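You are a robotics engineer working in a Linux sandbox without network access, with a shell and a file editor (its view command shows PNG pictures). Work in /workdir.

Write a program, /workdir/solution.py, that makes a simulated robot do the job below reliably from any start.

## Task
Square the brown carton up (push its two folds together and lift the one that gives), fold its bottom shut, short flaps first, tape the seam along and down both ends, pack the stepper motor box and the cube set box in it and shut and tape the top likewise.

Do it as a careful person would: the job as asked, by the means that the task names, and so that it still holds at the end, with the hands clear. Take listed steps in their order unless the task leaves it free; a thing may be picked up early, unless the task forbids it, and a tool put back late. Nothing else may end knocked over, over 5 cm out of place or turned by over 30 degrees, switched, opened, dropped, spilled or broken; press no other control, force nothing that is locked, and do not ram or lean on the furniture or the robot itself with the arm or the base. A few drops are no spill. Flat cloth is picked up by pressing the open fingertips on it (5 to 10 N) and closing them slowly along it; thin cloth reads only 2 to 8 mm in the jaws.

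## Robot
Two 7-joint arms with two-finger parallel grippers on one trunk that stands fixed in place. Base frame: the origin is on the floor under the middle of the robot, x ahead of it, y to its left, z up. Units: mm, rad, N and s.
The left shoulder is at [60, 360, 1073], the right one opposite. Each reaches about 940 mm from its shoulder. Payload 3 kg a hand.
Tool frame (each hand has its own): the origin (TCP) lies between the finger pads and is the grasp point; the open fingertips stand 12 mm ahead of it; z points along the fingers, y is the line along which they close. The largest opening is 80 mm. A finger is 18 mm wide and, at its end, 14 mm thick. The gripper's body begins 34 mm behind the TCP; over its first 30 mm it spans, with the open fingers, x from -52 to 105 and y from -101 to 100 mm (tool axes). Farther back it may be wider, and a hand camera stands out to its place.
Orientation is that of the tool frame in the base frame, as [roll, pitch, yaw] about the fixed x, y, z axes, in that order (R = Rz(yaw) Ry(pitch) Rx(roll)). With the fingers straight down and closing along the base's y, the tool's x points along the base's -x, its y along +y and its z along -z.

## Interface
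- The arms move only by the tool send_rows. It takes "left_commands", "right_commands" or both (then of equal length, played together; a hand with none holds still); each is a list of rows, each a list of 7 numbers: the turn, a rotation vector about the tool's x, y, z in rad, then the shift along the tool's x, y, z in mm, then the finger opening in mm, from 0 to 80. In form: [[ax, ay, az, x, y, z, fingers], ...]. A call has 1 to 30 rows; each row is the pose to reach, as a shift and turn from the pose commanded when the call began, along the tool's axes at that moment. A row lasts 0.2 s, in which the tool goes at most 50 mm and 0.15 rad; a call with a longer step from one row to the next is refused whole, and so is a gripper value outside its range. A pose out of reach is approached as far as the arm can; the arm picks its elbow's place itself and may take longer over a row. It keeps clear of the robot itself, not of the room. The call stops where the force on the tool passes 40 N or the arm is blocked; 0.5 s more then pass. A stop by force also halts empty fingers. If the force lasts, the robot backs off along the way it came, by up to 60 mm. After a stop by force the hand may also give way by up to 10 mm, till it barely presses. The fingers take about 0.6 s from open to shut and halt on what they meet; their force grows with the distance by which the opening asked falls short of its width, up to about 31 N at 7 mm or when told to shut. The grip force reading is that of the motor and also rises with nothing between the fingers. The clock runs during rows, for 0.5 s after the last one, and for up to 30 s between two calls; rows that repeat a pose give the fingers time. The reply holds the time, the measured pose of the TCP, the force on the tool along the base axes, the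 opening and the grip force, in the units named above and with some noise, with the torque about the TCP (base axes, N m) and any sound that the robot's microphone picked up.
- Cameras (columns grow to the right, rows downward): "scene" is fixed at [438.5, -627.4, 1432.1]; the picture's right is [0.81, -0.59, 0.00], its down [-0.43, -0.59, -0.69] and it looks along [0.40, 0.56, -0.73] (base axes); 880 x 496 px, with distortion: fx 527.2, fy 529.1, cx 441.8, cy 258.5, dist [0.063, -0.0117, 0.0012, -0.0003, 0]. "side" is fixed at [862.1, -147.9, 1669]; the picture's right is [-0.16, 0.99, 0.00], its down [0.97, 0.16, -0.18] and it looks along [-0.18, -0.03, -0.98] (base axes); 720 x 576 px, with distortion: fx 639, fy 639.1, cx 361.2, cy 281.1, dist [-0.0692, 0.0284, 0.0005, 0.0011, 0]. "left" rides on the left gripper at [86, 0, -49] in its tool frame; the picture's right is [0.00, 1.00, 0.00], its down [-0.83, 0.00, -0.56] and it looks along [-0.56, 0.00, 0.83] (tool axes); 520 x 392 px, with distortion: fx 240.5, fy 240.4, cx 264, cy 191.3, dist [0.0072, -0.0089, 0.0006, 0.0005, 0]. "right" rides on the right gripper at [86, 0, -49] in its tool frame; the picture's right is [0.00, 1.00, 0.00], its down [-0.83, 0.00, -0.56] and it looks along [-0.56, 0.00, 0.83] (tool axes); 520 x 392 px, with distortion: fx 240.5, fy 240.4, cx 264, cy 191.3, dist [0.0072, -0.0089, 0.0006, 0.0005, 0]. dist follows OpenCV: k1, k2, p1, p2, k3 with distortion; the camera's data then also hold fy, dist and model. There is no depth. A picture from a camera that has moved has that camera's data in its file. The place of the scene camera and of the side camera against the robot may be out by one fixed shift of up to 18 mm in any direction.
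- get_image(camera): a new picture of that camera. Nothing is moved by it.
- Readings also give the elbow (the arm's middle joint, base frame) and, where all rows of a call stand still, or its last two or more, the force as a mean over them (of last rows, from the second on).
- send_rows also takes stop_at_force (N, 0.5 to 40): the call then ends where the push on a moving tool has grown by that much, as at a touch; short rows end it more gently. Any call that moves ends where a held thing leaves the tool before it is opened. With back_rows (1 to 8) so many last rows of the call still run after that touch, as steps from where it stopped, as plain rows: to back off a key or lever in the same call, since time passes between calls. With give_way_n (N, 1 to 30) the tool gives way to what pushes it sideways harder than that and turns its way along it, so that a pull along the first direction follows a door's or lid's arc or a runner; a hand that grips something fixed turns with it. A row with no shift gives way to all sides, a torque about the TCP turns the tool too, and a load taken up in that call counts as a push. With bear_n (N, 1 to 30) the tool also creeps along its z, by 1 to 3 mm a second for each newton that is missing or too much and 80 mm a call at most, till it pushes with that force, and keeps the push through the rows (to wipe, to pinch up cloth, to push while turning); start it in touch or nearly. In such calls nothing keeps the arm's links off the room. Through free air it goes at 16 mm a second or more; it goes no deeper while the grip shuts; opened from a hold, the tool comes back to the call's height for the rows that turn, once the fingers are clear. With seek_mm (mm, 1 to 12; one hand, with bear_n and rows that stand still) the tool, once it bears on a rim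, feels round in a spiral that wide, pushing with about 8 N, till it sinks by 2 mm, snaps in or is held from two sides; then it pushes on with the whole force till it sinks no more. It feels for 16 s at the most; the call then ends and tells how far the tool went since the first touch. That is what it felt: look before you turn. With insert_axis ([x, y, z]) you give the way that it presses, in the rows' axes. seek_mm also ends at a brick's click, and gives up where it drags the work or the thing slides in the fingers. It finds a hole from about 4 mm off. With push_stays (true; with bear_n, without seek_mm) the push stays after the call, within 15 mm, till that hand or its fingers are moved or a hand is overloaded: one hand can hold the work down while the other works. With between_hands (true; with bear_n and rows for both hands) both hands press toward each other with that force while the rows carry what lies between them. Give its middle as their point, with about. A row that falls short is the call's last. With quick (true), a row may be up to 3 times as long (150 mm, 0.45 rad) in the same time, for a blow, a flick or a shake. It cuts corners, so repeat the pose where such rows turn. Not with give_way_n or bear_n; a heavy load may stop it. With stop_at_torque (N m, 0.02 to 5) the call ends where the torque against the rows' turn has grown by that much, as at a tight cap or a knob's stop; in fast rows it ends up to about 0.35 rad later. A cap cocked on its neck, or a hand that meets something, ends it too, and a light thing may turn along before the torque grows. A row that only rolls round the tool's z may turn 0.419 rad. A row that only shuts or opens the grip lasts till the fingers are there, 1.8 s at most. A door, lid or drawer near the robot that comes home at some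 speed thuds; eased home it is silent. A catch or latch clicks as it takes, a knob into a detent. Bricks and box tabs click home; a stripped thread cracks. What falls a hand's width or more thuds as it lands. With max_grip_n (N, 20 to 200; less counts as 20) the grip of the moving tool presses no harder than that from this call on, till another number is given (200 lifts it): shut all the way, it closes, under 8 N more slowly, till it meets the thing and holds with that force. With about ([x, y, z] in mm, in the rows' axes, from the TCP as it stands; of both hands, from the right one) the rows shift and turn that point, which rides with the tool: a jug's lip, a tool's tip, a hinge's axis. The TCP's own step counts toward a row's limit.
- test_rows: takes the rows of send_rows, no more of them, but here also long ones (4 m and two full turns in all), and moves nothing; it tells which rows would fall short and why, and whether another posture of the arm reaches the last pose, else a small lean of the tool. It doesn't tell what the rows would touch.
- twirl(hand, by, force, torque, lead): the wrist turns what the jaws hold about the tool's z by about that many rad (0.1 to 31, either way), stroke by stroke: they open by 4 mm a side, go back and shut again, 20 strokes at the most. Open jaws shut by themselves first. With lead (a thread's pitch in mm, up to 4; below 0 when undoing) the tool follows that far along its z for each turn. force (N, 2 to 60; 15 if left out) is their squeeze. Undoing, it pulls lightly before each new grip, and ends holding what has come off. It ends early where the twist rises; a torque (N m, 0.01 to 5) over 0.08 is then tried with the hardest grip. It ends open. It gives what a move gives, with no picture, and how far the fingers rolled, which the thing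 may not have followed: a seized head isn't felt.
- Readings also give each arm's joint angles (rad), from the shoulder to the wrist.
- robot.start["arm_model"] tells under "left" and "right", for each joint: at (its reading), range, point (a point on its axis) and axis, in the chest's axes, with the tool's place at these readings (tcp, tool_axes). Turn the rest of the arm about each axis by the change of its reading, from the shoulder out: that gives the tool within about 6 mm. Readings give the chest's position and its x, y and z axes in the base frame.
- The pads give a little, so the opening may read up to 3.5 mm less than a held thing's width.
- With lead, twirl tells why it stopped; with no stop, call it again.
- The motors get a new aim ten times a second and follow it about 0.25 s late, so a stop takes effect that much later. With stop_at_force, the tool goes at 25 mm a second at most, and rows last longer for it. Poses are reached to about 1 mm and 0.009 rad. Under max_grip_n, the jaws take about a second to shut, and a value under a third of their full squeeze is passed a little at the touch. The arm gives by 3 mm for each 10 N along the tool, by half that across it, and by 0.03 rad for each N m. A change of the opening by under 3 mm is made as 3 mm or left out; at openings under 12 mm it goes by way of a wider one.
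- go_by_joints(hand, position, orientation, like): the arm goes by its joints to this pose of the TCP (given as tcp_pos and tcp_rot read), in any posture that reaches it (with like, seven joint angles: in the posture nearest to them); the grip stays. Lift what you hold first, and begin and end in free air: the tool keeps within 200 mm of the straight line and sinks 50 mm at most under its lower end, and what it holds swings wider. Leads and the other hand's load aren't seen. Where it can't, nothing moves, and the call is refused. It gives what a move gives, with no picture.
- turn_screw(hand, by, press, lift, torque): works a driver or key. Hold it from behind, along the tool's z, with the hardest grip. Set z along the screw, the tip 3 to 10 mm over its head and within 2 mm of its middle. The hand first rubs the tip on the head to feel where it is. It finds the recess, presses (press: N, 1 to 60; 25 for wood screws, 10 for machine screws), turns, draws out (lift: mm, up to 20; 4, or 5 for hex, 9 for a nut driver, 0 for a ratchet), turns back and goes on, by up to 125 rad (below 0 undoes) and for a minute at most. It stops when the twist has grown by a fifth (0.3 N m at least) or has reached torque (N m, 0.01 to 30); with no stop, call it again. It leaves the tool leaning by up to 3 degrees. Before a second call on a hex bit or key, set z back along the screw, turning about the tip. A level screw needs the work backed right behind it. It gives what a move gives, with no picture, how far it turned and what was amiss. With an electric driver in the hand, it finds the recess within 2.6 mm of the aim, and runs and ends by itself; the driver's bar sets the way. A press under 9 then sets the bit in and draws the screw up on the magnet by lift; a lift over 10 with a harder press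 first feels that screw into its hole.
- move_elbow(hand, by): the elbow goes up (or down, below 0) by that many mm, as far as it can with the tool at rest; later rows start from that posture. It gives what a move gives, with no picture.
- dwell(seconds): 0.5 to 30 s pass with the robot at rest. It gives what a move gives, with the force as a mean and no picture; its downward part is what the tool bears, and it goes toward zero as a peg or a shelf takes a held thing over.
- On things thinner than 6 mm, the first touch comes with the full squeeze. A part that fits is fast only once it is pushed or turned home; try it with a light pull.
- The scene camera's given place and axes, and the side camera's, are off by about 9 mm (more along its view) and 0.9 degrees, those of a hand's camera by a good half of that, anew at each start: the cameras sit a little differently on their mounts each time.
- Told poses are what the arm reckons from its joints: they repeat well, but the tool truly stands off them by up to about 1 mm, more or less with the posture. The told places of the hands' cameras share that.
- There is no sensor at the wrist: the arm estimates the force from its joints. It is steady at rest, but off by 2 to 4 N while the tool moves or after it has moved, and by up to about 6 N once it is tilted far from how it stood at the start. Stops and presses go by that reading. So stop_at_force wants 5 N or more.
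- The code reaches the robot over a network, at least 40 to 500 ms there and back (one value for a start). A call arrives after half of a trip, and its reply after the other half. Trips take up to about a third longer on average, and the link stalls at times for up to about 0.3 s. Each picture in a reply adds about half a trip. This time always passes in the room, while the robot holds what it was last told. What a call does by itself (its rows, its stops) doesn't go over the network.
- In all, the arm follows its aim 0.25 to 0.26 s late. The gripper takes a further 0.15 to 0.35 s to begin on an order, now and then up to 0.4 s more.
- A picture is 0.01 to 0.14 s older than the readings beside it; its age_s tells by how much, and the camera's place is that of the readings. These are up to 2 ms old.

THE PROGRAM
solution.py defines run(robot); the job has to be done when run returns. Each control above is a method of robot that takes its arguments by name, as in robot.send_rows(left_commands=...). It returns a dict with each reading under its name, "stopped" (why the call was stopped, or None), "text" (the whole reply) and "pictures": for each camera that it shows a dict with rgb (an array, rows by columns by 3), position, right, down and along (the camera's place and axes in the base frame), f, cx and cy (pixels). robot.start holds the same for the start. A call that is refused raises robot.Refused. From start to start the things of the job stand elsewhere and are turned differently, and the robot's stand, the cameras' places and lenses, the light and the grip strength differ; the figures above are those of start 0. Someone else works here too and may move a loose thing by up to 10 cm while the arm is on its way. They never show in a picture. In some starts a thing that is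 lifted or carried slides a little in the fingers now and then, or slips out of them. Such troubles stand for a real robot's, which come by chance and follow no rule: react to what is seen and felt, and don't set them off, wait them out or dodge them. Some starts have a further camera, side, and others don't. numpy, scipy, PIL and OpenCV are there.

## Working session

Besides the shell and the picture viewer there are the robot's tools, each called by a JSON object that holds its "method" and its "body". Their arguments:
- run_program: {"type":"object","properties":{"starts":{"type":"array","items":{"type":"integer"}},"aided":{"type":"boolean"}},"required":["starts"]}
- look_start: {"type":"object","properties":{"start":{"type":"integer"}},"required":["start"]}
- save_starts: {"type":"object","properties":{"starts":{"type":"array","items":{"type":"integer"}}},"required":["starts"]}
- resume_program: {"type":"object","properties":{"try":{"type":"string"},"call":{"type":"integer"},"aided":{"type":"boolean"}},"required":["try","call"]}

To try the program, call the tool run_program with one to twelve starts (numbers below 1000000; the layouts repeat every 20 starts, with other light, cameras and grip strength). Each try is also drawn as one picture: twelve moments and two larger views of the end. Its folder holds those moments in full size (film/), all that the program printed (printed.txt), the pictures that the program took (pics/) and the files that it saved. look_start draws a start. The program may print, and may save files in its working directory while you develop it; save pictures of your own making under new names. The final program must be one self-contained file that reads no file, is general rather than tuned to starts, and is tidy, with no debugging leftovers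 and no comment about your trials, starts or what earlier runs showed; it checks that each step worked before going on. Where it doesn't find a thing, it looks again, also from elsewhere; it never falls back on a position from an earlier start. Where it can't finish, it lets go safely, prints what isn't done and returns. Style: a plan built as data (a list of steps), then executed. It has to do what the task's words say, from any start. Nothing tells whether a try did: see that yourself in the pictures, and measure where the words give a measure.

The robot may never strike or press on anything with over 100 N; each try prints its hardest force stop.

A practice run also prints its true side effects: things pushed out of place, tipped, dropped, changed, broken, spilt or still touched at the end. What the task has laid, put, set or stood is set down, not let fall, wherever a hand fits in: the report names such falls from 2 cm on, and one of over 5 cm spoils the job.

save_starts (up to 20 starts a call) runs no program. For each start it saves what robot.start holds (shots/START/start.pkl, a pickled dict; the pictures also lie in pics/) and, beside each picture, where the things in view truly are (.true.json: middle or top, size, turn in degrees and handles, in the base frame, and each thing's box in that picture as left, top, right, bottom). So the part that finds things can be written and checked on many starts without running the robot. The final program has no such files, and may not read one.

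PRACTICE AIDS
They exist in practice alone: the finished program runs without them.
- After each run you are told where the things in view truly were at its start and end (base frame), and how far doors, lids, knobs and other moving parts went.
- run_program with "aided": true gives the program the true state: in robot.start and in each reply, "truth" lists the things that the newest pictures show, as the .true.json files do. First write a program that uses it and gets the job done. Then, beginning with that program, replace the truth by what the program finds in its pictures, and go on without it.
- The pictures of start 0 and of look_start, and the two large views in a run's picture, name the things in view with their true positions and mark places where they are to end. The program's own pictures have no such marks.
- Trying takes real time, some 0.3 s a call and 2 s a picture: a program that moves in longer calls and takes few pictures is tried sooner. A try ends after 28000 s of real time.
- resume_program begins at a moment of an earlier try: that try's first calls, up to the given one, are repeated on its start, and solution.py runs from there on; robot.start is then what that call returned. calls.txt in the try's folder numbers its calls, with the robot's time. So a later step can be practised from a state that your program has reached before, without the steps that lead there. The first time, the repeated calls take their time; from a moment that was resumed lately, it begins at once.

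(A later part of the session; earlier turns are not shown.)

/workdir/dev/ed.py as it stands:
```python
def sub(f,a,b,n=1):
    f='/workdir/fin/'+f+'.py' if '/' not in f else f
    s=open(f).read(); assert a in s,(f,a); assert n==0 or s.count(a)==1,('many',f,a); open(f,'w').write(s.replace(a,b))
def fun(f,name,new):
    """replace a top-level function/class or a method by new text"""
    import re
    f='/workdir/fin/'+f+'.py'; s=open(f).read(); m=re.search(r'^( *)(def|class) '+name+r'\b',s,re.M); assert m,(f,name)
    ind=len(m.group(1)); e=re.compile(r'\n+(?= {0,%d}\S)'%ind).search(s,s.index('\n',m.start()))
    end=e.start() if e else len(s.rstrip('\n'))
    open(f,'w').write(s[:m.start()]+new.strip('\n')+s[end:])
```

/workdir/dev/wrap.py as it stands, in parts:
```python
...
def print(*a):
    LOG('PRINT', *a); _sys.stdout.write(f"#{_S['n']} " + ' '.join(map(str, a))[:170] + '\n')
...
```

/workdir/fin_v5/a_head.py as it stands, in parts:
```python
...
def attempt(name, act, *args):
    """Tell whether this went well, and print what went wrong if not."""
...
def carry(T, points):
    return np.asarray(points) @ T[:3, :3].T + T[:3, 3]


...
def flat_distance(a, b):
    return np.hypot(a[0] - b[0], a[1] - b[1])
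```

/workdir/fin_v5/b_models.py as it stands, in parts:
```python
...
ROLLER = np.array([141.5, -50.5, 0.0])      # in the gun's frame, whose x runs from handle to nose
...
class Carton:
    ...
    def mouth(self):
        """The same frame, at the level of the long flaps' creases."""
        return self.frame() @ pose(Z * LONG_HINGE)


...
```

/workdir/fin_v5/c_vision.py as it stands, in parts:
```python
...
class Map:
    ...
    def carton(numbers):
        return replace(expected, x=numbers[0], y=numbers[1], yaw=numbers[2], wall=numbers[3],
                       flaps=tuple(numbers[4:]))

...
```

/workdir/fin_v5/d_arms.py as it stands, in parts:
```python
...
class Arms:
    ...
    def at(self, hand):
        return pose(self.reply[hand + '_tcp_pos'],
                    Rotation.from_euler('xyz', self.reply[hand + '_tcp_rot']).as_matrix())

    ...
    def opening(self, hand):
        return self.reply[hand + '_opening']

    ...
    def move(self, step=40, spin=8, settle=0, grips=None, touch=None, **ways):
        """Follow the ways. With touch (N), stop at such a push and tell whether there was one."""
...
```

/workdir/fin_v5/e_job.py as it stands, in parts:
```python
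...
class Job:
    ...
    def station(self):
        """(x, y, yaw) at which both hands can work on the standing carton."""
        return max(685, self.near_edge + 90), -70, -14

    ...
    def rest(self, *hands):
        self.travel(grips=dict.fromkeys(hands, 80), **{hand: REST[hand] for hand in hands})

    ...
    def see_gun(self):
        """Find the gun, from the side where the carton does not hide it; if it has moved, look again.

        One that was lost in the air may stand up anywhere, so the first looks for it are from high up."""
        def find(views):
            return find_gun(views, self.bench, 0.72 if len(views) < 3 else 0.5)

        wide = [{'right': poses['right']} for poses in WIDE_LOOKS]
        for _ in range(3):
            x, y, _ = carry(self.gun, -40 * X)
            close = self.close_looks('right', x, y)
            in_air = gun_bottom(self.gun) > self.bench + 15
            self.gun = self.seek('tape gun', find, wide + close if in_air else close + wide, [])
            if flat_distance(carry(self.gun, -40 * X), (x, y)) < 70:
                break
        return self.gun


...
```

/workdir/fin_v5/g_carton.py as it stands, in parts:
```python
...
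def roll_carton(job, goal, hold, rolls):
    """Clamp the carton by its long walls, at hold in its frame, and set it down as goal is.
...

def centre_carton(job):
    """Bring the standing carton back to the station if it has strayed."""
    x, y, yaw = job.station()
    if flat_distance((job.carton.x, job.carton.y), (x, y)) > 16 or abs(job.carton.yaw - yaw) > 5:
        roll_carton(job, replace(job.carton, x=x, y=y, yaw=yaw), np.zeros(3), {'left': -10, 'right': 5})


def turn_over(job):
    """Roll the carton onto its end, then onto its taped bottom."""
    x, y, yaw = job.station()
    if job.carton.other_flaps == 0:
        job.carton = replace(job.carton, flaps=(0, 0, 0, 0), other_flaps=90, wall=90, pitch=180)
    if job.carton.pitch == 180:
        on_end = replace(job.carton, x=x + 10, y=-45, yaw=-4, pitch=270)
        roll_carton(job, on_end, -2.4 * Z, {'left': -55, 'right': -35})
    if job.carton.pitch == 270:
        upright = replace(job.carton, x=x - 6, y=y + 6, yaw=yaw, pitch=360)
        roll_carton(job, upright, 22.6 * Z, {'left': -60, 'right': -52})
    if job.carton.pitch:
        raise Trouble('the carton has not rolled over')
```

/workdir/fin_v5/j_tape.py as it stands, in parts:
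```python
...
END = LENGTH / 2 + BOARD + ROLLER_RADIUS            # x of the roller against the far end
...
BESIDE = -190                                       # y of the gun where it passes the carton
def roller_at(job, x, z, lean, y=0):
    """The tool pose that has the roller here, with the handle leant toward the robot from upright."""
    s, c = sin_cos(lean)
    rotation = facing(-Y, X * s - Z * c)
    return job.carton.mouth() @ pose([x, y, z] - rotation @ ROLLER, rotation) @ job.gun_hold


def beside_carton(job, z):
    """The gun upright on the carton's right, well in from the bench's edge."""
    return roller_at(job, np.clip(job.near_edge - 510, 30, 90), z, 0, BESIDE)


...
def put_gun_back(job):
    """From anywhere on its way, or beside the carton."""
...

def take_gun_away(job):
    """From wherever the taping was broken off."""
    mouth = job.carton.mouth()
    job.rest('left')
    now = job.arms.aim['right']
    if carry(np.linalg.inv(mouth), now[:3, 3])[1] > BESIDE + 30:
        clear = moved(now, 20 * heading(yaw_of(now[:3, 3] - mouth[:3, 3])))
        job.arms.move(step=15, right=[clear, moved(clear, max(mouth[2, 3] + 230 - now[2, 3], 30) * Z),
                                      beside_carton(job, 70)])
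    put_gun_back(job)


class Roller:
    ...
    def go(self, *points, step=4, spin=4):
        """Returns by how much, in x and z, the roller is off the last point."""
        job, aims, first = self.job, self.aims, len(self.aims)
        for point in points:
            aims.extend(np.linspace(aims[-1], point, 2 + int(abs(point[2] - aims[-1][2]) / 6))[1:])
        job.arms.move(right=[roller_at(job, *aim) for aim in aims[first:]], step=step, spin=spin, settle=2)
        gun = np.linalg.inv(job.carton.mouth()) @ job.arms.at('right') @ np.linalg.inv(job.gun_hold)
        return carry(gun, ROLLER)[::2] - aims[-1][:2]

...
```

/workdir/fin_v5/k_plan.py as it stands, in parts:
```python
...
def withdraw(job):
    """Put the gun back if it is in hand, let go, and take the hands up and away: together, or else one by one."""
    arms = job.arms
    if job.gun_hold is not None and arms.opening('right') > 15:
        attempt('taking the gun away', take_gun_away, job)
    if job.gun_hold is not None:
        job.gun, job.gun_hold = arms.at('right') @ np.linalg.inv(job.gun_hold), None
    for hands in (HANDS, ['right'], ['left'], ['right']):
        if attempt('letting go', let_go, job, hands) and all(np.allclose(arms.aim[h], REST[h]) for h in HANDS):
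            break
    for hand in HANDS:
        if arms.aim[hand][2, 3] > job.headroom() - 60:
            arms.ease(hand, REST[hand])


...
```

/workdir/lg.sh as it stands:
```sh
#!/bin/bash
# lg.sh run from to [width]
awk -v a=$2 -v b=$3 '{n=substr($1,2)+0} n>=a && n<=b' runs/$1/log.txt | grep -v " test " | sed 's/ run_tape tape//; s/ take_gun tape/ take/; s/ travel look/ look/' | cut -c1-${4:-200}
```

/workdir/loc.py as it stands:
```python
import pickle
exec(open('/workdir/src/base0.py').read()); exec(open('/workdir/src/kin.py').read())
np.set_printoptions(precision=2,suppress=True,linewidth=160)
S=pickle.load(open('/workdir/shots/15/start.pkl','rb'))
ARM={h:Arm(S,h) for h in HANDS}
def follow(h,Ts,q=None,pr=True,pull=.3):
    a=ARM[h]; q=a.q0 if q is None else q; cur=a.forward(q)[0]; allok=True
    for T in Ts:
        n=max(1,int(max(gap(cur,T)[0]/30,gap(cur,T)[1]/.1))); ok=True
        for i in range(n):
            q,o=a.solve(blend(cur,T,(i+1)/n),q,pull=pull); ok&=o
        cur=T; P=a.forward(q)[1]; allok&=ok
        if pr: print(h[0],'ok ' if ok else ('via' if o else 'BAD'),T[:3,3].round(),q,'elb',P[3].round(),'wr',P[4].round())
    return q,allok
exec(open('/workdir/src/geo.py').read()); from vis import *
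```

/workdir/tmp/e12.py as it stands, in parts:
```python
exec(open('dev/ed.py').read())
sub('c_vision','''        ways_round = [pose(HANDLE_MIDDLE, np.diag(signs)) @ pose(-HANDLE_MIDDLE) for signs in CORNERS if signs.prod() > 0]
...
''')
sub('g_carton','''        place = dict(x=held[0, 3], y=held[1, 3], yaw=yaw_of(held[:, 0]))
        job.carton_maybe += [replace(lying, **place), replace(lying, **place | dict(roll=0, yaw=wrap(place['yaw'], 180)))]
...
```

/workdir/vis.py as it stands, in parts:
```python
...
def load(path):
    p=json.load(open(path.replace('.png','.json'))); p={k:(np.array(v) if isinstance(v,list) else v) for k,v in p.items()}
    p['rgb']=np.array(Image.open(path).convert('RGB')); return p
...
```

```bash
cd /workdir && sed -n 60,100p dev/dry2.py; sed -n 1,70p dry.py | cut -c1-220; python - <<'EOF'
import pickle
s=pickle.load(open('/workdir/shots/9/start.pkl','rb'))
m=s['arm_model']['right']
print([j['range'] for j in m['joints']] if 'joints' in m else m)
EOF
```

```text
    if 'DROP' in os.environ:
        def drop(job,x,y,yaw,roll,slope=0):
            job.gun_home=G0; T=g['pose']([x,y,769],g['turn'](g['Z'],yaw)@g['turn'](g['Y'],slope)@g['turn'](g['X'],roll)); job.gun=g['gun_over_bench'](job,T,np.eye(4),1); print('DROP',x,y,yaw,roll,slope)
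            print('   ->',g['attempt']('r',g['return_gun'],job))
        def stood(job): job.carton=g['Carton'](740.,*job.station(),90,(50,90,50,90),0,0)
        def wrap(name):
            fn=g[name]
            def w(job,*a):
                r=fn(job,*a); print('     ',name,r if r is not None else '',np.round(job.gun[:3,3]),round(g['yaw_of'](job.gun[:,0])),round(job.gun[2,2],2))
                if name=='draw_gun': job.gun=g['pose'](job.gun[:3,3]+75*g['heading'](g['yaw_of'](a[0]-job.gun[:3,3])),g['turn'](g['Z'],np.clip(g['wrap'](90-g['yaw_of'](job.gun[:,0])),-30,30)*g['on_edge'](job.gun))@job.gun[:3,:3])
                if name=='tip_gun' and r: job.gun=g['lying_gun'](*job.gun[:2,3],g['yaw_of'](job.gun[:,0]),740,job.gun[2,2]>0)
                if name=='push_gun_over' and r: job.gun=g['lying_gun'](*(job.gun[:2,3]-80*job.gun[:2,2]),g['yaw_of'](job.gun[:,0]),740,True)
                return r
            g[name]=w
        for n in ('draw_gun','tip_gun','flip_gun'): wrap(n)
        if 'WHY' in os.environ:
            cl,re_=g['clearance'],g['Arms'].reaches
            def clearance(a,b): r=cl(a,b); print('c%.0f'%r,end=' '); return r
            def reaches(s,**k): r=re_(s,**k); print('R' if r else 'x',end=' ') if sys._getframe(1).f_code.co_name!='reaches' else 0; return r
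            g['clearance']=clearance; g['Arms'].reaches=reaches
        g['PLAN'][1:]=[g['Step']('s',stood)]+[g['Step']('d',drop,tuple(map(float,d.split(',')))) for d in os.environ['DROP'].split()]
    gg=g['grip_gun']
    def grip_gun(job,grip): f.gw=34 if g['on_edge'](job.gun) else 21.8; return gg(job,grip)
    g['grip_gun']=grip_gun
    tb=g['take_box']
    def take_box(job,hand,name,grip): f.w=np.abs(grip[:3,1])@job.boxes[name].size; print('   take',name,hand,np.round(g['coordinates'](hand,job.boxes[name].frame()@grip))); return tb(job,hand,name,grip)
    g['take_box']=take_box
    J0=g['Job']; g['Job']=lambda r:J.setdefault('job',J0(r))
    g['PLAN']=g['PLAN'][:int(os.environ.get('LAST',99))+1]
    g['run'](f); print('calls',f.n)
"""kinematic dry run: python dry.py [runs/X call]"""
import sys,pickle,json,os
exec(open('/workdir/loc.py').read())
def segd(a,b,c,d):
    s=np.linspace(0,1,12); A=a+s[:,None]*(b-a); B=c+s[:,None]*(d-c)
    return np.linalg.norm(A[:,None]-B[None],axis=2).min()
def caps(h,q):
    T,P,A=ARM[h].forward(q); z=T[:3,2]; p=T[:3,3]; y=T[:3,1]; x=T[:3,0]
    return {'up':(P[1],P[3],65),'fore':(P[3],P[5],58),'wr':(P[5],p-210*z,52),'l7':(p-230*z,p-130*z,46),'hand':(p-68*z-72*y,p-68*z+72*y,32),'cam':(p-65*z-35*x,p-65*z+88*x,20),'fin':(p-30*z,p,16)}
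def armgap(ql,qr):
    L,R=caps('left',ql),caps('right',qr)
    return min((round(float(segd(a[0],a[1],b[0],b[1])-a[2]-b[2])),i,j) for i,a in L.items() for j,b in R.items())
class Fake:
    class Refused(Exception): pass
    def __init__(s,start,verbose=False):
        s.q={h:np.array(start[h+'_joint angles']) for h in HANDS}; s.o={h:start[h+'_opening'] for h in HANDS}
        s.T={h:pose(start[h+'_tcp_pos'],Rot.from_euler('xyz',start[h+'_tcp_rot']).as_matrix()) for h in HANDS}
        s.start={**S,**start}; s.n=0; s.verbose=verbose; s.fake=True
    def rep(s):
        r={'stopped':None,'text':'','pictures':{}}
        for h in HANDS: r.update({h+'_tcp_pos':s.T[h][:3,3].tolist(),h+'_tcp_rot':Rot.from_matrix(s.T[h][:3,:3]).as_euler('xyz').tolist(),h+'_contact_force':[0,0,0],h+'_wrist_torque':[0,0,0],h+'_opening':s.o[h],h+'_grasp
        return r
    def send_rows(s,left_commands=None,right_commands=None,**kw):
        s.n+=1; C={h:c for h,c in zip(HANDS,(left_commands,right_commands)) if c}; T0=dict(s.T); bad={}; g=(999,); m={h:9 for h in C}
        for i in range(len(next(iter(C.values())))):
            for h,c in C.items():
                r=c[i]; T=T0[h]@pose(r[3:6],Rot.from_rotvec(r[:3]).as_matrix()); d,a=gap(T,s.T[h])
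                if d>50.01 or a>.1501: print('STEP',s.n,h,i,d,a)
                s.T[h]=T; s.o[h]=r[6]; q,ok=ARM[h].solve(T,s.q[h],pull=.3); s.q[h]=q
                lo,hi=ARM[h].range.T; mm=np.minimum(q-np.r_[lo[:3],.8,lo[4:]],hi-q); m[h]=min(m[h],mm.min())
                if not ok: bad.setdefault(h,[]).append(i)
            g=min(g,armgap(s.q['left'],s.q['right']))
        if bad or g[0]<25 or s.verbose or min(m.values())<.08: print(f'  #{s.n}','BAD' if bad else '',{h:(b[0],b[-1]) for h,b in bad.items()},g,*[f'{h[0]} m{m[h]:.2f} {s.T[h][:3,3].round()} {s.q[h].round(1)}' for h in C]
        return s.rep()
    def go_by_joints(s,hand,position,orientation,like=None):
        s.n+=1; T=pose(position,Rot.from_euler('xyz',orientation).as_matrix()); s.T[hand]=T
        s.q[hand],ok=ARM[hand].solve(T,s.q[hand] if like is None else like,steps=100,pull=.3); print('  joints',hand,ok,s.q[hand]); return s.rep()
    def test_rows(s,**k): return {'text':'every row is in reach','stopped':None}
    def dwell(s,seconds): s.n+=1; return s.rep()
    def get_image(s,camera): s.n+=1; return {'stopped':None,'pictures':{camera:None},'truth':eval(os.environ.get('TRUTH','[]'))}
if __name__=='__main__':
    a=[x for x in sys.argv[1:] if x!='-v']
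    st=S if not a else [r for r in json.load(open(a[0]+'/log.json')) if r['n']<=int(a[1])][-1] if len(a)>1 else pickle.load(open(a[0],'rb'))
    g={}; exec(open(os.environ.get('SOL','/workdir/solution.py')).read(),g); f=Fake(st,'-v' in sys.argv); g['run'](f); pickle.dump(f.rep(),open('tmp/end.pkl','wb'))
{'at': [0.0672, -0.48642, 0.07697, 2.68816, 0.04381, 0.94003, 0.10769], 'range': [[-2.86234, 2.86234], [-1.72788, 1.72788], [-2.86234, 2.86234], [0.10472, 3.03687], [-2.86234, 2.86234], [-0.57596, 3.12414], [-3.64774, 2.07694]], 'point': [[60.0, -360.0, 0.0], [60.0, -360.0, 0.0], [-87.4, -369.9, 279.4], [-15.2, -358.7, 317.8], [340.8, -316.1, 157.6], [340.8, -316.1, 157.6], [428.2, -306.5, 50.5]], 'axis': [[0.0, 0.0, 1.0], [-0.0672, 0.9977, 0.0], [-0.4664, -0.0314, 0.884], [-0.1347, 0.9902, -0.0359], [0.8023, 0.0877, -0.5905], [-0.1092, 0.994, -0.0006], [-0.0007, -0.0007, -1.0]], 'slides': [False, False, False, False, False, False, False], 'tcp': [428.1, -306.6, -49.5], 'tool_axes': [[-1.0, -0.0017, 0.0008], [-0.0017, 1.0, -0.0007], [-0.0007, -0.0007, -1.0]]}
```

```bash
cd /workdir && python - <<'EOF'
s=open('dev/dry2.py').read()
if 'STATION' not in s:
    s=s.replace("    J0=g['Job'];","    if 'STATION' in os.environ: dx,sy,syaw=map(float,os.environ['STATION'].split(',')); g['Job'].station=lambda s:(max(685,s.near_edge+90)+dx,sy,syaw)\n    J0=g['Job'];")
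    open('dev/dry2.py','w').write(s)
EOF
for st in 0,-70,-14 0,-70,-10 0,-80,-11; do echo "#### $st"; (STATION=$st DROOP=8 timeout 250 python dev/dry2.py 9 > tmp/d9_$st.txt 2>&1 &  STATION=$st DROOP=8 timeout 250 python dev/dry2.py 7 > tmp/d7_$st.txt 2>&1; wait); grep -hv "joints\|take " tmp/d9_$st.txt tmp/d7_$st.txt | cut -c1-200; done
```

```text
#### 0,-70,-14
=== layout 9
go run_tape tape   #177  {} (110, 'fore', 'fin') r m0.00 [381.   6. 956.] [ 0.4  0.   0.3  2.8  2.9  1.3 -1.5]
go press run_tape tape   #178  {} (214, 'hand', 'fin') r m0.00 [382.   6. 936.] [ 0.5  0.1  0.3  2.8  2.9  1.3 -1.5]
go press run_tape tape   #179  {} (200, 'hand', 'fin') r m0.02 [397.   2. 892.] [ 0.3  0.3  0.3  2.7  2.8  1.4 -1.6]
roll_carton turn_over   #212  {} (168, 'fin', 'fin') l m0.06 [709.  27. 859.] [ 0.1  0.8  0.3  1.7  1.8  0.7 -3.6] r m0.34 [ 660. -167.  859.] [ 0.3  0.5 -0.1  2.1  2.1  0.7 -3.3]
roll_carton turn_over   #213  {} (132, 'fin', 'fin') l m0.06 [704.  10. 859.] [ 0.2  0.8  0.2  1.7  1.8  0.7 -3.6] r m0.35 [ 665. -150.  859.] [ 0.4  0.5 -0.1  2.1  2.1  0.7 -3.3]
roll_carton turn_over   #214  {} (132, 'fin', 'fin') l m0.07 [704.  10. 871.] [ 0.2  0.7  0.2  1.7  1.8  0.7 -3.6] r m0.38 [ 665. -150.  871.] [ 0.4  0.5 -0.2  2.1  2.1  0.7 -3.2]
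travel come_to_carton roll_carton turn_over   #223  {} (162, 'cam', 'cam') l m0.00 [682. 104. 854.] [ 0.8  0.7 -0.6  2.   2.3  1.1 -3.6] r m0.00 [ 661. -191.  854.] [ 0.4  0.5 -0.3  2.2  2.2  1.  -3.6
roll_carton turn_over   #226  {} (168, 'fin', 'fin') l m0.00 [679.  57. 844.] [ 0.9  0.8 -0.6  2.   2.4  1.1 -3.6] r m0.00 [ 665. -143.  844.] [ 0.5  0.6 -0.3  2.1  2.3  0.9 -3.6]
roll_carton turn_over   #227  {} (132, 'fin', 'fin') l m0.00 [677.  39. 844.] [ 0.9  0.8 -0.6  2.   2.4  1.1 -3.6] r m0.00 [ 666. -125.  844.] [ 0.6  0.6 -0.4  2.1  2.3  0.9 -3.6]
roll_carton turn_over   #228  {} (132, 'fin', 'fin') l m0.00 [677.  39. 856.] [ 0.9  0.7 -0.6  2.   2.4  1.  -3.6] r m0.03 [ 666. -125.  856.] [ 0.7  0.6 -0.4  2.1  2.3  0.9 -3.6]
go run_tape tape   #357  {} (109, 'fore', 'fin') r m0.00 [375.  12. 887.] [ 0.5  0.3  0.2  2.8  2.9  1.5 -1.6]
go press run_tape tape   #358  {} (214, 'hand', 'fin') r m0.02 [376.  12. 867.] [ 0.4  0.4  0.3  2.7  2.8  1.5 -1.6]
go press run_tape tape   #359  {} (200, 'hand', 'fin') r m0.06 [391.   8. 823.] [-0.   0.7  0.5  2.6  2.6  1.4 -1.9]
The carton is packed, shut and taped.
calls 386
=== layout 7
go run_tape tape   #177  {} (111, 'fore', 'fin') r m0.01 [391.   6. 956.] [ 0.6  0.   0.1  2.8  2.8  1.3 -1.5]
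go press run_tape tape   #178  {} (214, 'hand', 'fin') r m0.02 [392.   6. 936.] [ 0.6  0.1  0.1  2.8  2.8  1.3 -1.5]
go press run_tape tape   #179  {} (200, 'hand', 'fin') r m0.03 [407.   2. 892.] [ 0.4  0.3  0.2  2.7  2.8  1.4 -1.6]
roll_carton turn_over   #212  {} (168, 'fin', 'fin') l m0.08 [719.  27. 859.] [ 0.1  0.8  0.3  1.7  1.8  0.7 -3.6] r m0.36 [ 670. -167.  859.] [ 0.3  0.5 -0.   2.1  2.1  0.6 -3.3]
roll_carton turn_over   #213  {} (132, 'fin', 'fin') l m0.08 [714.  10. 859.] [ 0.1  0.8  0.3  1.7  1.8  0.7 -3.6] r m0.36 [ 675. -150.  859.] [ 0.4  0.5 -0.1  2.   2.1  0.6 -3.3]
travel come_to_carton roll_carton turn_over   #223  {} (162, 'cam', 'cam') l m0.00 [692. 104. 854.] [ 0.8  0.7 -0.6  2.   2.3  1.1 -3.6] r m0.00 [ 671. -191.  854.] [ 0.4  0.5 -0.2  2.1  2.1  0.9 -3.6
roll_carton turn_over   #226  {} (168, 'fin', 'fin') l m0.00 [689.  57. 844.] [ 0.8  0.8 -0.5  1.9  2.4  1.1 -3.6] r m0.00 [ 675. -143.  844.] [ 0.5  0.6 -0.3  2.1  2.2  0.9 -3.6]
roll_carton turn_over   #227  {} (132, 'fin', 'fin') l m0.00 [687.  39. 844.] [ 0.8  0.8 -0.5  1.9  2.4  1.  -3.6] r m0.00 [ 676. -125.  844.] [ 0.6  0.6 -0.3  2.1  2.3  0.9 -3.6]
roll_carton turn_over   #228  {} (132, 'fin', 'fin') l m0.00 [687.  39. 856.] [ 0.9  0.7 -0.5  1.9  2.4  1.  -3.6] r m0.03 [ 676. -125.  856.] [ 0.6  0.6 -0.4  2.1  2.3  0.9 -3.6]
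roll_carton turn_over   #229  {} (132, 'fin', 'fin') l m0.04 [709.  16. 823.] [ 0.1  1.3  0.3  0.8  0.6  1.5 -1.5] r m0.14 [ 670. -144.  823.] [ 0.   0.8  0.1  1.7  1.1  1.2 -1.6]
roll_carton turn_over   #230  {} (132, 'fin', 'fin') l m0.01 [709.  16. 811.] [ 0.1  1.3  0.3  0.8  0.6  1.5 -1.5] r m0.85 [ 670. -144.  811.] [ 0.   0.8  0.1  1.7  1.1  1.2 -1.6]
roll_carton turn_over   #231  {} (138, 'fin', 'fin') l m0.01 [712.  26. 811.] [ 0.1  1.3  0.3  0.8  0.6  1.5 -1.5] r m0.86 [ 667. -155.  811.] [-0.   0.8  0.1  1.7  1.   1.2 -1.6]
roll_carton turn_over   #232  {} (199, 'fin', 'fin') l m0.00 [723.  70. 811.] [ 0.   1.3  0.4  0.8  0.5  1.5 -1.5] r m0.90 [ 656. -198.  811.] [-0.1  0.8  0.1  1.7  1.   1.2 -1.7]
travel look seek see_carton   #233  {} (244, 'fin', 'fin') l m0.05 [ 723.   70. 1019.] [ 0.   1.   0.3  0.9  0.6  1.7 -1.3] r m0.95 [ 656. -198. 1025.] [-0.1  0.4  0.2  1.8  1.   1.4 -1.4]
go run_tape tape   #357  {} (110, 'fore', 'fin') r m0.02 [385.  12. 887.] [ 0.5  0.3  0.2  2.7  2.8  1.4 -1.6]
go press run_tape tape   #358  {} (214, 'hand', 'fin') r m0.03 [386.  12. 867.] [ 0.5  0.4  0.2  2.7  2.8  1.5 -1.6]
go press run_tape tape   #359  {} (200, 'hand', 'fin') r m0.06 [401.   8. 823.] [ 0.   0.7  0.5  2.6  2.6  1.4 -1.8]
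The carton is packed, shut and taped.
calls 386
#### 0,-70,-10
=== layout 9
travel come_to_carton roll_carton turn_over   #209  {} (264, 'fin', 'fin') l m0.05 [710.  76. 869.] [ 0.2  0.7  0.1  1.8  1.9  0.8 -3.6] r m0.38 [ 659. -216.  869.] [ 0.1  0.4  0.   2.1  1.9  0.7 -3.3
roll_carton turn_over   #212  {} (168, 'fin', 'fin') l m0.02 [702.  29. 859.] [ 0.2  0.7  0.1  1.8  2.   0.7 -3.6] r m0.37 [ 667. -169.  859.] [ 0.2  0.5  0.   2.1  2.   0.7 -3.3]
roll_carton turn_over   #213  {} (132, 'fin', 'fin') l m0.02 [699.  11. 859.] [ 0.3  0.7  0.1  1.8  2.   0.7 -3.6] r m0.37 [ 670. -151.  859.] [ 0.3  0.5 -0.   2.1  2.   0.7 -3.3]
roll_carton turn_over   #214  {} (132, 'fin', 'fin') l m0.04 [699.  11. 871.] [ 0.4  0.7  0.   1.8  2.   0.8 -3.6] r m0.39 [ 670. -151.  871.] [ 0.3  0.5 -0.1  2.1  2.   0.7 -3.2]
travel come_to_carton roll_carton turn_over   #223  {} (162, 'cam', 'cam') l m0.00 [682. 104. 854.] [ 0.8  0.7 -0.6  2.   2.3  1.1 -3.6] r m0.00 [ 661. -191.  854.] [ 0.4  0.5 -0.3  2.2  2.2  1.  -3.6
roll_carton turn_over   #226  {} (168, 'fin', 'fin') l m0.00 [679.  57. 844.] [ 0.9  0.8 -0.6  2.   2.4  1.1 -3.6] r m0.00 [ 665. -143.  844.] [ 0.5  0.6 -0.3  2.1  2.3  0.9 -3.6]
roll_carton turn_over   #227  {} (132, 'fin', 'fin') l m0.00 [677.  39. 844.] [ 0.9  0.8 -0.6  2.   2.4  1.1 -3.6] r m0.00 [ 666. -125.  844.] [ 0.6  0.6 -0.4  2.1  2.3  0.9 -3.6]
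roll_carton turn_over   #228  {} (132, 'fin', 'fin') l m0.00 [677.  39. 856.] [ 0.9  0.7 -0.6  2.   2.4  1.  -3.6] r m0.03 [ 666. -125.  856.] [ 0.7  0.6 -0.4  2.1  2.3  0.9 -3.6]
The carton is packed, shut and taped.
calls 386
=== layout 7
travel come_to_carton roll_carton turn_over   #209  {} (264, 'fin', 'fin') l m0.06 [720.  76. 869.] [ 0.1  0.7  0.2  1.8  1.9  0.8 -3.6] r m0.40 [ 669. -216.  869.] [ 0.1  0.5  0.   2.1  1.9  0.7 -3.2
roll_carton turn_over   #212  {} (168, 'fin', 'fin') l m0.03 [712.  29. 859.] [ 0.2  0.7  0.2  1.7  1.9  0.7 -3.6] r m0.39 [ 677. -169.  859.] [ 0.2  0.5  0.   2.   2.   0.6 -3.3]
roll_carton turn_over   #213  {} (132, 'fin', 'fin') l m0.04 [709.  11. 859.] [ 0.3  0.7  0.1  1.7  2.   0.7 -3.6] r m0.39 [ 680. -151.  859.] [ 0.2  0.5  0.   2.   2.   0.6 -3.2]
roll_carton turn_over   #214  {} (132, 'fin', 'fin') l m0.05 [709.  11. 871.] [ 0.3  0.7  0.1  1.7  2.   0.7 -3.6] r m0.41 [ 680. -151.  871.] [ 0.3  0.5 -0.   2.   2.   0.6 -3.2]
travel come_to_carton roll_carton turn_over   #223  {} (162, 'cam', 'cam') l m0.00 [692. 104. 854.] [ 0.8  0.7 -0.6  2.   2.3  1.1 -3.6] r m0.00 [ 671. -191.  854.] [ 0.4  0.5 -0.2  2.1  2.1  0.9 -3.6
roll_carton turn_over   #226  {} (168, 'fin', 'fin') l m0.00 [689.  57. 844.] [ 0.8  0.8 -0.5  1.9  2.4  1.1 -3.6] r m0.00 [ 675. -143.  844.] [ 0.5  0.6 -0.3  2.1  2.2  0.9 -3.6]
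roll_carton turn_over   #227  {} (132, 'fin', 'fin') l m0.00 [687.  39. 844.] [ 0.8  0.8 -0.5  1.9  2.4  1.  -3.6] r m0.00 [ 676. -125.  844.] [ 0.6  0.6 -0.3  2.1  2.3  0.9 -3.6]
roll_carton turn_over   #228  {} (132, 'fin', 'fin') l m0.00 [687.  39. 856.] [ 0.9  0.7 -0.5  1.9  2.4  1.  -3.6] r m0.03 [ 676. -125.  856.] [ 0.6  0.6 -0.4  2.1  2.3  0.9 -3.6]
The carton is packed, shut and taped.
calls 386
#### 0,-80,-11
=== layout 9
travel come_to_carton roll_carton turn_over   #209  {} (264, 'fin', 'fin') l m0.06 [713.  66. 869.] [ 0.1  0.7  0.2  1.8  1.9  0.8 -3.6] r m0.37 [ 656. -225.  869.] [ 0.1  0.4  0.   2.2  1.9  0.7 -3.3
roll_carton turn_over   #212  {} (168, 'fin', 'fin') l m0.03 [703.  18. 859.] [ 0.2  0.7  0.2  1.8  1.9  0.7 -3.6] r m0.36 [ 665. -178.  859.] [ 0.2  0.5  0.   2.1  2.   0.7 -3.3]
roll_carton turn_over   #213  {} (132, 'fin', 'fin') l m0.03 [700.   1. 859.] [ 0.3  0.7  0.1  1.7  2.   0.7 -3.6] r m0.37 [ 669. -161.  859.] [ 0.3  0.5 -0.   2.1  2.   0.7 -3.3]
roll_carton turn_over   #214  {} (132, 'fin', 'fin') l m0.05 [700.   1. 871.] [ 0.3  0.7  0.1  1.8  2.   0.7 -3.6] r m0.39 [ 669. -161.  871.] [ 0.3  0.5 -0.1  2.1  2.   0.7 -3.2]
travel come_to_carton roll_carton turn_over   #223  {} (162, 'cam', 'cam') l m0.00 [682. 104. 854.] [ 0.8  0.7 -0.6  2.   2.3  1.1 -3.6] r m0.00 [ 661. -191.  854.] [ 0.4  0.5 -0.3  2.2  2.2  1.  -3.6
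roll_carton turn_over   #226  {} (168, 'fin', 'fin') l m0.00 [679.  57. 844.] [ 0.9  0.8 -0.6  2.   2.4  1.1 -3.6] r m0.00 [ 665. -143.  844.] [ 0.5  0.6 -0.3  2.1  2.3  0.9 -3.6]
roll_carton turn_over   #227  {} (132, 'fin', 'fin') l m0.00 [677.  39. 844.] [ 0.9  0.8 -0.6  2.   2.4  1.1 -3.6] r m0.00 [ 666. -125.  844.] [ 0.6  0.6 -0.4  2.1  2.3  0.9 -3.6]
roll_carton turn_over   #228  {} (132, 'fin', 'fin') l m0.00 [677.  39. 856.] [ 0.9  0.7 -0.6  2.   2.4  1.  -3.6] r m0.03 [ 666. -125.  856.] [ 0.7  0.6 -0.4  2.1  2.3  0.9 -3.6]
The carton is packed, shut and taped.
calls 386
=== layout 7
travel come_to_carton roll_carton turn_over   #209  {} (264, 'fin', 'fin') l m0.08 [723.  66. 869.] [ 0.1  0.7  0.2  1.8  1.8  0.8 -3.6] r m0.39 [ 666. -225.  869.] [ 0.1  0.5  0.   2.1  1.9  0.7 -3.3
roll_carton turn_over   #212  {} (168, 'fin', 'fin') l m0.05 [713.  18. 859.] [ 0.2  0.8  0.2  1.7  1.9  0.7 -3.6] r m0.38 [ 675. -178.  859.] [ 0.2  0.5  0.   2.1  2.   0.7 -3.3]
roll_carton turn_over   #213  {} (132, 'fin', 'fin') l m0.05 [710.   1. 859.] [ 0.3  0.8  0.2  1.7  1.9  0.7 -3.6] r m0.38 [ 679. -161.  859.] [ 0.2  0.5 -0.   2.   2.   0.6 -3.3]
roll_carton turn_over   #214  {} (132, 'fin', 'fin') l m0.06 [710.   1. 871.] [ 0.3  0.7  0.1  1.7  1.9  0.7 -3.6] r m0.40 [ 679. -161.  871.] [ 0.3  0.5 -0.   2.   2.   0.7 -3.2]
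travel come_to_carton roll_carton turn_over   #223  {} (162, 'cam', 'cam') l m0.00 [692. 104. 854.] [ 0.8  0.7 -0.6  2.   2.3  1.1 -3.6] r m0.00 [ 671. -191.  854.] [ 0.4  0.5 -0.2  2.1  2.1  0.9 -3.6
roll_carton turn_over   #226  {} (168, 'fin', 'fin') l m0.00 [689.  57. 844.] [ 0.8  0.8 -0.5  1.9  2.4  1.1 -3.6] r m0.00 [ 675. -143.  844.] [ 0.5  0.6 -0.3  2.1  2.2  0.9 -3.6]
roll_carton turn_over   #227  {} (132, 'fin', 'fin') l m0.00 [687.  39. 844.] [ 0.8  0.8 -0.5  1.9  2.4  1.  -3.6] r m0.00 [ 676. -125.  844.] [ 0.6  0.6 -0.3  2.1  2.3  0.9 -3.6]
roll_carton turn_over   #228  {} (132, 'fin', 'fin') l m0.00 [687.  39. 856.] [ 0.9  0.7 -0.5  1.9  2.4  1.  -3.6] r m0.03 [ 676. -125.  856.] [ 0.6  0.6 -0.4  2.1  2.3  0.9 -3.6]
The carton is packed, shut and taped.
calls 386
```

```bash
cd /workdir && for st in 0,-70,-14 0,-73,-11; do (STATION=$st DROOP=8 timeout 250 python dev/dry2.py -v 7 > tmp/v7_$st.txt 2>&1) & done; wait; for st in 0,-70,-14 0,-73,-11; do echo "## $st"; python - tmp/v7_$st.txt <<'EOF'
import sys,re,collections
R=collections.OrderedDict()
for l in open(sys.argv[1]):
    m=re.match(r'(.*?)\s+#(\d+) .*?\} \((-?\d+), (.*?)\)',l)
    if not m: continue
    names=m[1].split(); key=next((n for n in names[::-1] if n in('stand','spread_long_flaps','fold_short_flaps','fold_long_flaps','press_long_flaps','run_tape','tape','pack','turn_over')),None)
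    if not key or 'see_carton' in names: continue
    key=(key,int(m[2])>215); r=R.setdefault(key,{'gap':(999,),'l':9,'r':9})
    r['gap']=min(r['gap'],(int(m[3]),m[4]))
    for h,v in re.findall(r' ([lr]) m(-?[\d.]+)',l): r[h]=min(r[h],float(v))
for k,v in R.items(): print(k,v)
EOF
done; grep -h "find_carton C" runs/050_start4[013]/log.txt | cut -c1-90 | sed -n 1,45p
```

```text
## 0,-70,-14
('stand', False) {'gap': (267, "'hand', 'wr'"), 'l': 0.64, 'r': 0.38}
('spread_long_flaps', False) {'gap': (26, "'cam', 'cam'"), 'l': 0.49, 'r': 0.66}
('fold_short_flaps', False) {'gap': (39, "'wr', 'fore'"), 'l': 0.62, 'r': 0.16}
('press_long_flaps', False) {'gap': (167, "'cam', 'cam'"), 'l': 0.52, 'r': 0.66}
('fold_long_flaps', False) {'gap': (62, "'fin', 'fin'"), 'l': 0.53, 'r': 1.08}
('tape', False) {'gap': (29, "'l7', 'hand'"), 'l': 0.55, 'r': 0.01}
('turn_over', False) {'gap': (132, "'fin', 'fin'"), 'l': 0.08, 'r': 0.34}
('turn_over', True) {'gap': (132, "'fin', 'fin'"), 'l': 0.0, 'r': 0.0}
('spread_long_flaps', True) {'gap': (26, "'cam', 'cam'"), 'l': 0.62, 'r': 0.65}
('pack', True) {'gap': (109, "'l7', 'hand'"), 'l': 0.21, 'r': 0.64}
('fold_short_flaps', True) {'gap': (58, "'wr', 'fore'"), 'l': 0.59, 'r': 0.29}
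('fold_long_flaps', True) {'gap': (42, "'cam', 'fin'"), 'l': 0.56, 'r': 0.98}
('press_long_flaps', True) {'gap': (74, "'fin', 'cam'"), 'l': 0.56, 'r': 0.65}
('tape', True) {'gap': (29, "'l7', 'hand'"), 'l': 0.61, 'r': 0.02}
## 0,-73,-11
('stand', False) {'gap': (268, "'hand', 'wr'"), 'l': 0.64, 'r': 0.38}
('spread_long_flaps', False) {'gap': (26, "'cam', 'cam'"), 'l': 0.51, 'r': 0.66}
('fold_short_flaps', False) {'gap': (30, "'wr', 'fore'"), 'l': 0.62, 'r': 0.14}
('press_long_flaps', False) {'gap': (167, "'cam', 'cam'"), 'l': 0.56, 'r': 0.66}
('fold_long_flaps', False) {'gap': (62, "'fin', 'fin'"), 'l': 0.57, 'r': 1.06}
('tape', False) {'gap': (29, "'l7', 'hand'"), 'l': 0.63, 'r': 0.14}
('turn_over', False) {'gap': (132, "'fin', 'fin'"), 'l': 0.05, 'r': 0.34}
('turn_over', True) {'gap': (132, "'fin', 'fin'"), 'l': 0.0, 'r': 0.0}
('spread_long_flaps', True) {'gap': (26, "'cam', 'cam'"), 'l': 0.63, 'r': 0.66}
('pack', True) {'gap': (102, "'l7', 'hand'"), 'l': 0.19, 'r': 0.64}
('fold_short_flaps', True) {'gap': (49, "'wr', 'fore'"), 'l': 0.59, 'r': 0.27}
('fold_long_flaps', True) {'gap': (42, "'cam', 'fin'"), 'l': 0.58, 'r': 1.04}
('press_long_flaps', True) {'gap': (74, "'fin', 'cam'"), 'l': 0.58, 'r': 0.65}
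('tape', True) {'gap': (29, "'l7', 'hand'"), 'l': 0.61, 'r': 0.14}
#71 = find_carton C[737.5,-237.9] y-121.7 w2.2 f[0,1,1,1] r90 p0 b739.9 0.4s
#81 = find_carton C[717.7,-85.7] y-81.2 w2.1 f[-0,1,0,2] r90 p0 b739.9 0.3s
#91 = find_carton C[713.4,-84.3] y-91.3 w2.1 f[-1,3,0,2] r90 p0 b739.9 0.4s
#116 = find_carton C[715.3,-35.4] y-90.9 w75.3 f[-1,1,2,0] r90 p0 b739.9 0.4s
#132 = find_carton C[682.7,-77] y-14.1 w87.0 f[-5,0,1,-2] r0 p0 b739.9 0.5s
#144 = find_carton C[682.2,-75.5] y-14.6 w86.8 f[-30,1,-30,-1] r0 p0 b739.9 0.4s
#159 = find_carton C[688.3,-74.8] y-14.3 w89.8 f[-30,88,-30,95] r0 p0 b739.9 0.5s
#175 = find_carton C[689.9,-71.8] y-14.5 w88.6 f[54,91,52,91] r0 p0 b739.9 0.5s
#213 = find_carton C[695.6,-42.7] y-5.1 w88.0 f[53,92,54,93] r0 p0 b739.9 0.5s
#336 = find_carton C[684.9,-68.3] y-14.3 w88.0 f[53,95,53,94] r0 p0 b739.9 0.6s
#336 = find_carton C[684.9,-68.3] y-14.3 w88.0 f[53,95,53,94] r0 p0 b739.9 0.5s
#406 = find_carton C[686,-68.3] y-13.4 w88.1 f[86,83,84,91] r0 p0 b739.9 0.7s
#425 = find_carton C[697.1,-42.1] y-4.3 w92.0 f[1,2,-2,1] r0 p270 b739.9 0.5s
#440 = find_carton C[679,-62] y-15.8 w92.9 f[0,0,1,2] r0 p0 b739.9 0.5s
#452 = find_carton C[678.4,-62.1] y-15.9 w93.0 f[-29,-0,-31,2] r0 p0 b739.9 0.5s
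#517 = find_carton C[682.9,-59.4] y-15.8 w92.4 f[-35,58,-32,63] r0 p0 b739.9 0.5s
#542 = find_carton C[683.1,-59.4] y-15.7 w93.1 f[52,92,53,91] r0 p0 b739.9 0.5s
#621 = find_carton C[684.7,-59.6] y-15.9 w93.3 f[84,91,86,93] r0 p0 b739.9 0.5s
#70 = find_carton C[741.8,-257.3] y-103.4 w1.7 f[-1,0,1,1] r90 p0 b741.2 0.4s
#80 = find_carton C[713.5,-80.5] y-89.4 w2.1 f[-0,3,1,1] r90 p0 b741.2 0.4s
#105 = find_carton C[712.9,-36] y-89.4 w74.6 f[-1,1,1,-0] r90 p0 b741.2 0.4s
#121 = find_carton C[681.6,-76.8] y-12.5 w86.7 f[-4,0,1,-1] r0 p0 b741.2 0.5s
#133 = find_carton C[681.4,-77.1] y-13.0 w87.1 f[-29,0,-30,-0] r0 p0 b741.2 0.5s
#148 = find_carton C[688.6,-80.5] y-13.0 w89.3 f[-28,87,-30,95] r0 p0 b741.2 0.5s
#164 = find_carton C[686.4,-87] y-13.5 w88.0 f[55,91,53,92] r0 p0 b741.2 0.6s
#190 = find_carton C[684.6,-70.8] y-14.2 w87.8 f[52,93,53,93] r0 p0 b741.2 0.5s
#190 = find_carton C[684.6,-70.8] y-14.2 w87.8 f[52,93,53,93] r0 p0 b741.2 0.5s
#262 = find_carton C[685.5,-70.2] y-13.5 w87.9 f[86,90,85,92] r0 p0 b741.2 0.6s
#281 = find_carton C[694.3,-43.4] y-4.6 w92.3 f[0,1,-2,-0] r0 p270 b741.2 0.5s
#296 = find_carton C[676.4,-64.2] y-15.7 w92.7 f[-0,0,2,3] r0 p0 b741.2 0.6s
#308 = find_carton C[676.1,-65.7] y-15.9 w92.7 f[-29,-0,-30,3] r0 p0 b741.2 0.6s
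#373 = find_carton C[678.5,-64.2] y-15.3 w92.2 f[-34,58,-32,62] r0 p0 b741.2 0.6s
#398 = find_carton C[678.9,-64.1] y-15.5 w93.0 f[52,92,54,91] r0 p0 b741.2 0.4s
#479 = find_carton C[679.7,-64.5] y-15.4 w93.1 f[84,84,86,93] r0 p0 b741.2 0.5s
#70 = find_carton C[737.6,-266.8] y-66.1 w2.1 f[0,-0,-0,0] r90 p0 b740.1 0.3s
#80 = find_carton C[712.5,-85.9] y-83.9 w1.9 f[1,-0,0,0] r90 p0 b740.1 0.3s
#90 = find_carton C[712.6,-84.8] y-90.9 w1.7 f[1,-1,0,0] r90 p0 b740.1 0.3s
#115 = find_carton C[712.1,-39.8] y-90.3 w73.5 f[3,-1,1,-0] r90 p0 b740.1 0.5s
#131 = find_carton C[680.5,-76.9] y-13.8 w85.9 f[-6,1,0,-1] r0 p0 b740.1 0.4s
#143 = find_carton C[680.1,-74.7] y-14.2 w85.6 f[-31,1,-30,-1] r0 p0 b740.1 0.5s
#158 = find_carton C[684.4,-74.1] y-14.0 w89.8 f[-31,90,-30,95] r0 p0 b740.1 0.5s
#174 = find_carton C[683.9,-73.5] y-14.3 w88.2 f[53,91,53,92] r0 p0 b740.1 0.5s
#256 = find_carton C[684,-73.7] y-13.8 w88.3 f[85,84,86,83] r0 p0 b740.1 0.7s
#275 = find_carton C[696.5,-43.2] y-3.8 w92.0 f[-0,2,-2,0] r0 p270 b740.1 0.6s
#290 = find_carton C[678.5,-63.1] y-14.7 w92.9 f[0,1,1,2] r0 p0 b740.1 0.6s
```

```bash
cd /workdir && cat > tmp/e13.py <<'EOF'
exec(open('dev/ed.py').read())
fun('g_carton','centre_carton','''def centre_carton(job, turned=0, slack=5):
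    """Bring the standing carton to the station, turned by so much more, unless it is nearly there."""
    x, y, yaw = np.add(job.station(), (0, 0, turned))
    if flat_distance((job.carton.x, job.carton.y), (x, y)) > 16 or abs(job.carton.yaw - yaw) > slack:
        roll_carton(job, replace(job.carton, x=x, y=y, yaw=yaw), np.zeros(3), {'left': -10, 'right': 5})
''')
sub('g_carton',"{'left': -55, 'right': -35}","{'left': -53, 'right': -35}")
sub('j_tape','''    centre_carton(job)
''','''    centre_carton(job, 3.5, 2.5)        # less askew, or the right wrist runs out of play at the near end
''')
fun('j_tape','take_gun_away','''def take_gun_away(job):
    """From wherever the taping was broken off: away from the end that the roller is at, up, and aside."""
    job.rest('left')
    x, y, z = roller_place(job)
    if y > BESIDE + 30:
        x, lean = (min(x, -END) - 30, 25) if x < 10 - END else (x + 20 * (x > END - 20), 0)
        job.arms.move(step=15, right=[roller_at(job, x, z + 10, lean, y), roller_at(job, x, 70, lean, y),
                                      beside_carton(job, 70)])
    put_gun_back(job)
''')
sub('j_tape','''def beside_carton(job, z):''','''def roller_place(job):
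    """Where the roller now is."""
    return carry(np.linalg.inv(job.carton.mouth()) @ job.arms.at('right') @ np.linalg.inv(job.gun_hold), ROLLER)


def beside_carton(job, z):''')
sub('j_tape','''        gun = np.linalg.inv(job.carton.mouth()) @ job.arms.at('right') @ np.linalg.inv(job.gun_hold)
        return carry(gun, ROLLER)[::2] - aims[-1][:2]''','''        return roller_place(job)[::2] - aims[-1][:2]''')
sub('k_plan','''    if job.gun_hold is not None and arms.opening('right') > 15:
        attempt('taking the gun away', take_gun_away, job)
''','''    for _ in range(3):
        if job.gun_hold is not None and arms.opening('right') > 15:
            attempt('taking the gun away', take_gun_away, job)
''')
EOF
python tmp/e13.py; ./lg.sh 050_start40 184 212 260 | sed 's/l\[[^r]*r\[/r[/' | cut -c1-220
```

```text
#184 379s  travel rest let_go withdraw withdraw r[500,-360,1080] e[-0.5,-0.1,0.4] F[-2,-3,-1] o79.6 T[0.38,-0.11,-0.1] 
#185 380s go_b ease withdraw withdraw r[500,-360,1080] e[-0.2,-0.3,0.2] F[-2,-3,-1] o79.6 T[0.39,-0.09,-0.11] 
#186 381s go_b ease withdraw withdraw r[500,-360,1080] e[-0.2,-0.3,0.2] F[-2,-3,-1] o79.6 T[0.39,-0.09,-0.1] 
#186 STEP 9 tape the bottom
#187 384s  travel come_to_carton tape l[619,-54,991] e[-0.9,-0.4,-0.5] F[1,1,1] o45.8 
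#188 pic left come_to_carton tape  
#188 = carton_shift 2.37 0.1s
#189 387s  tape l[620,-55,930] e[-0.2,-1,3.8] F[1,0,7] o45.5 
#190 388s  tape l[620,-54,918] e[0.1,-0.4,5] F[-0,2,10] o45.1 T[-0.06,0.25,0.02] 
#191 392s  travel grip_gun take r[779,-642,877] e[-0.2,-0.7,-0.2] F[-1,-1,-1] o59.6 
#192 pic right grip_gun take  
#192 = refit_gun (T[846.2,-624.1,768.9] y0.9 z0.0 0.85) 0.0s
#193 393s  grip_gun take r[792,-642,814] e[-0.5,-0.1,0.4] F[-2,-1,0] o59.6 
#194 396s  grip_gun take r[800,-642,769] e[-0.3,-0.3,0.1] F[-1,-2,1] o59.6 
#195 398s  jaws grip_gun take r[800,-642,769] e[-0.1,0.3,0] F[-3,-3,-0] o21.9 T[0.1,-0.33,0] 
#196 pic right take  
#196 = held_handle T[0,0,-0.1] y0.0 z-11.2 0.0s
#197 405s  take r[742,-374,957] e[-0,0,-0] F[-4,-3,-5] o21.9 T[0.17,0.02,-0.52] 
#198 407s  take r[757,-286,965] e[0.4,-0.3,0.4] F[-5,-6,-4] o21.9 T[-0.19,0.08,-0.55] 
#199 pic right check_hold  
#199 = held_handle T[0,0,0] y0.0 z-10.5 0.0s
#200 410s  r[853,-114,1041] e[-0.5,-0,1.4] F[-4,-6,2] o22.3 T[0,0.18,-0.58] 
#201 pic right check_hold press  
#201 PRINT Trouble (tape the bottom): the tape gun is not in the jaws.
#202 411s  travel rest take_gun_away withdraw withd l[620,-54,981] e[-0.4,-0.2,-0.4] F[0,1,-0] o45.8 T[-0.15,-0.07,-0.23] 
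#203 414s  travel rest take_gun_away withdraw withd l[500,360,1081] e[0,-0.2,0.6] F[1,-2,0] o79.8 
#204 420s  take_gun_away withdraw withdraw r[758,-285,1160] e[0.5,0.9,0.3] F[-2,-4,-4] o21.9 T[-0.09,0.08,-0.41] 
#205 pic right check_hold put_gun_back take_gun_away wi  
#205 PRINT Trouble (taking the gun away): the tape gun is not in the jaws.
#206 422s  jaws let_go withdraw withdraw r[757,-286,1159] e[-0.3,-0,-0.1] F[-3,-3,-2] o41.9 T[-0.11,-0.07,-0.44] heard: thud 
#207 427s  travel rest let_go withdraw withdraw r[500,-360,1080] e[-0.2,-0.3,0.3] F[1,-1,-1] o79.9 T[0.02,0.19,-0.19] 
#208 428s go_b ease withdraw withdraw r[500,-360,1080] e[-0.1,-0.2,0.3] F[1,-1,-1] o79.9 T[0.03,0.18,-0.18] 
#209 430s go_b ease withdraw withdraw r[500,-360,1080] e[0.1,0,0.2] F[-2,-0,-0] o79.9 
#209 STEP 8 ready the gun for the bottom
#211 434s  look see_carton r[754,-183,1064] e[-0.3,-0.1,-0.1] F[-0,-2,0] o79.9 
#212 pic left look see_carton  
```

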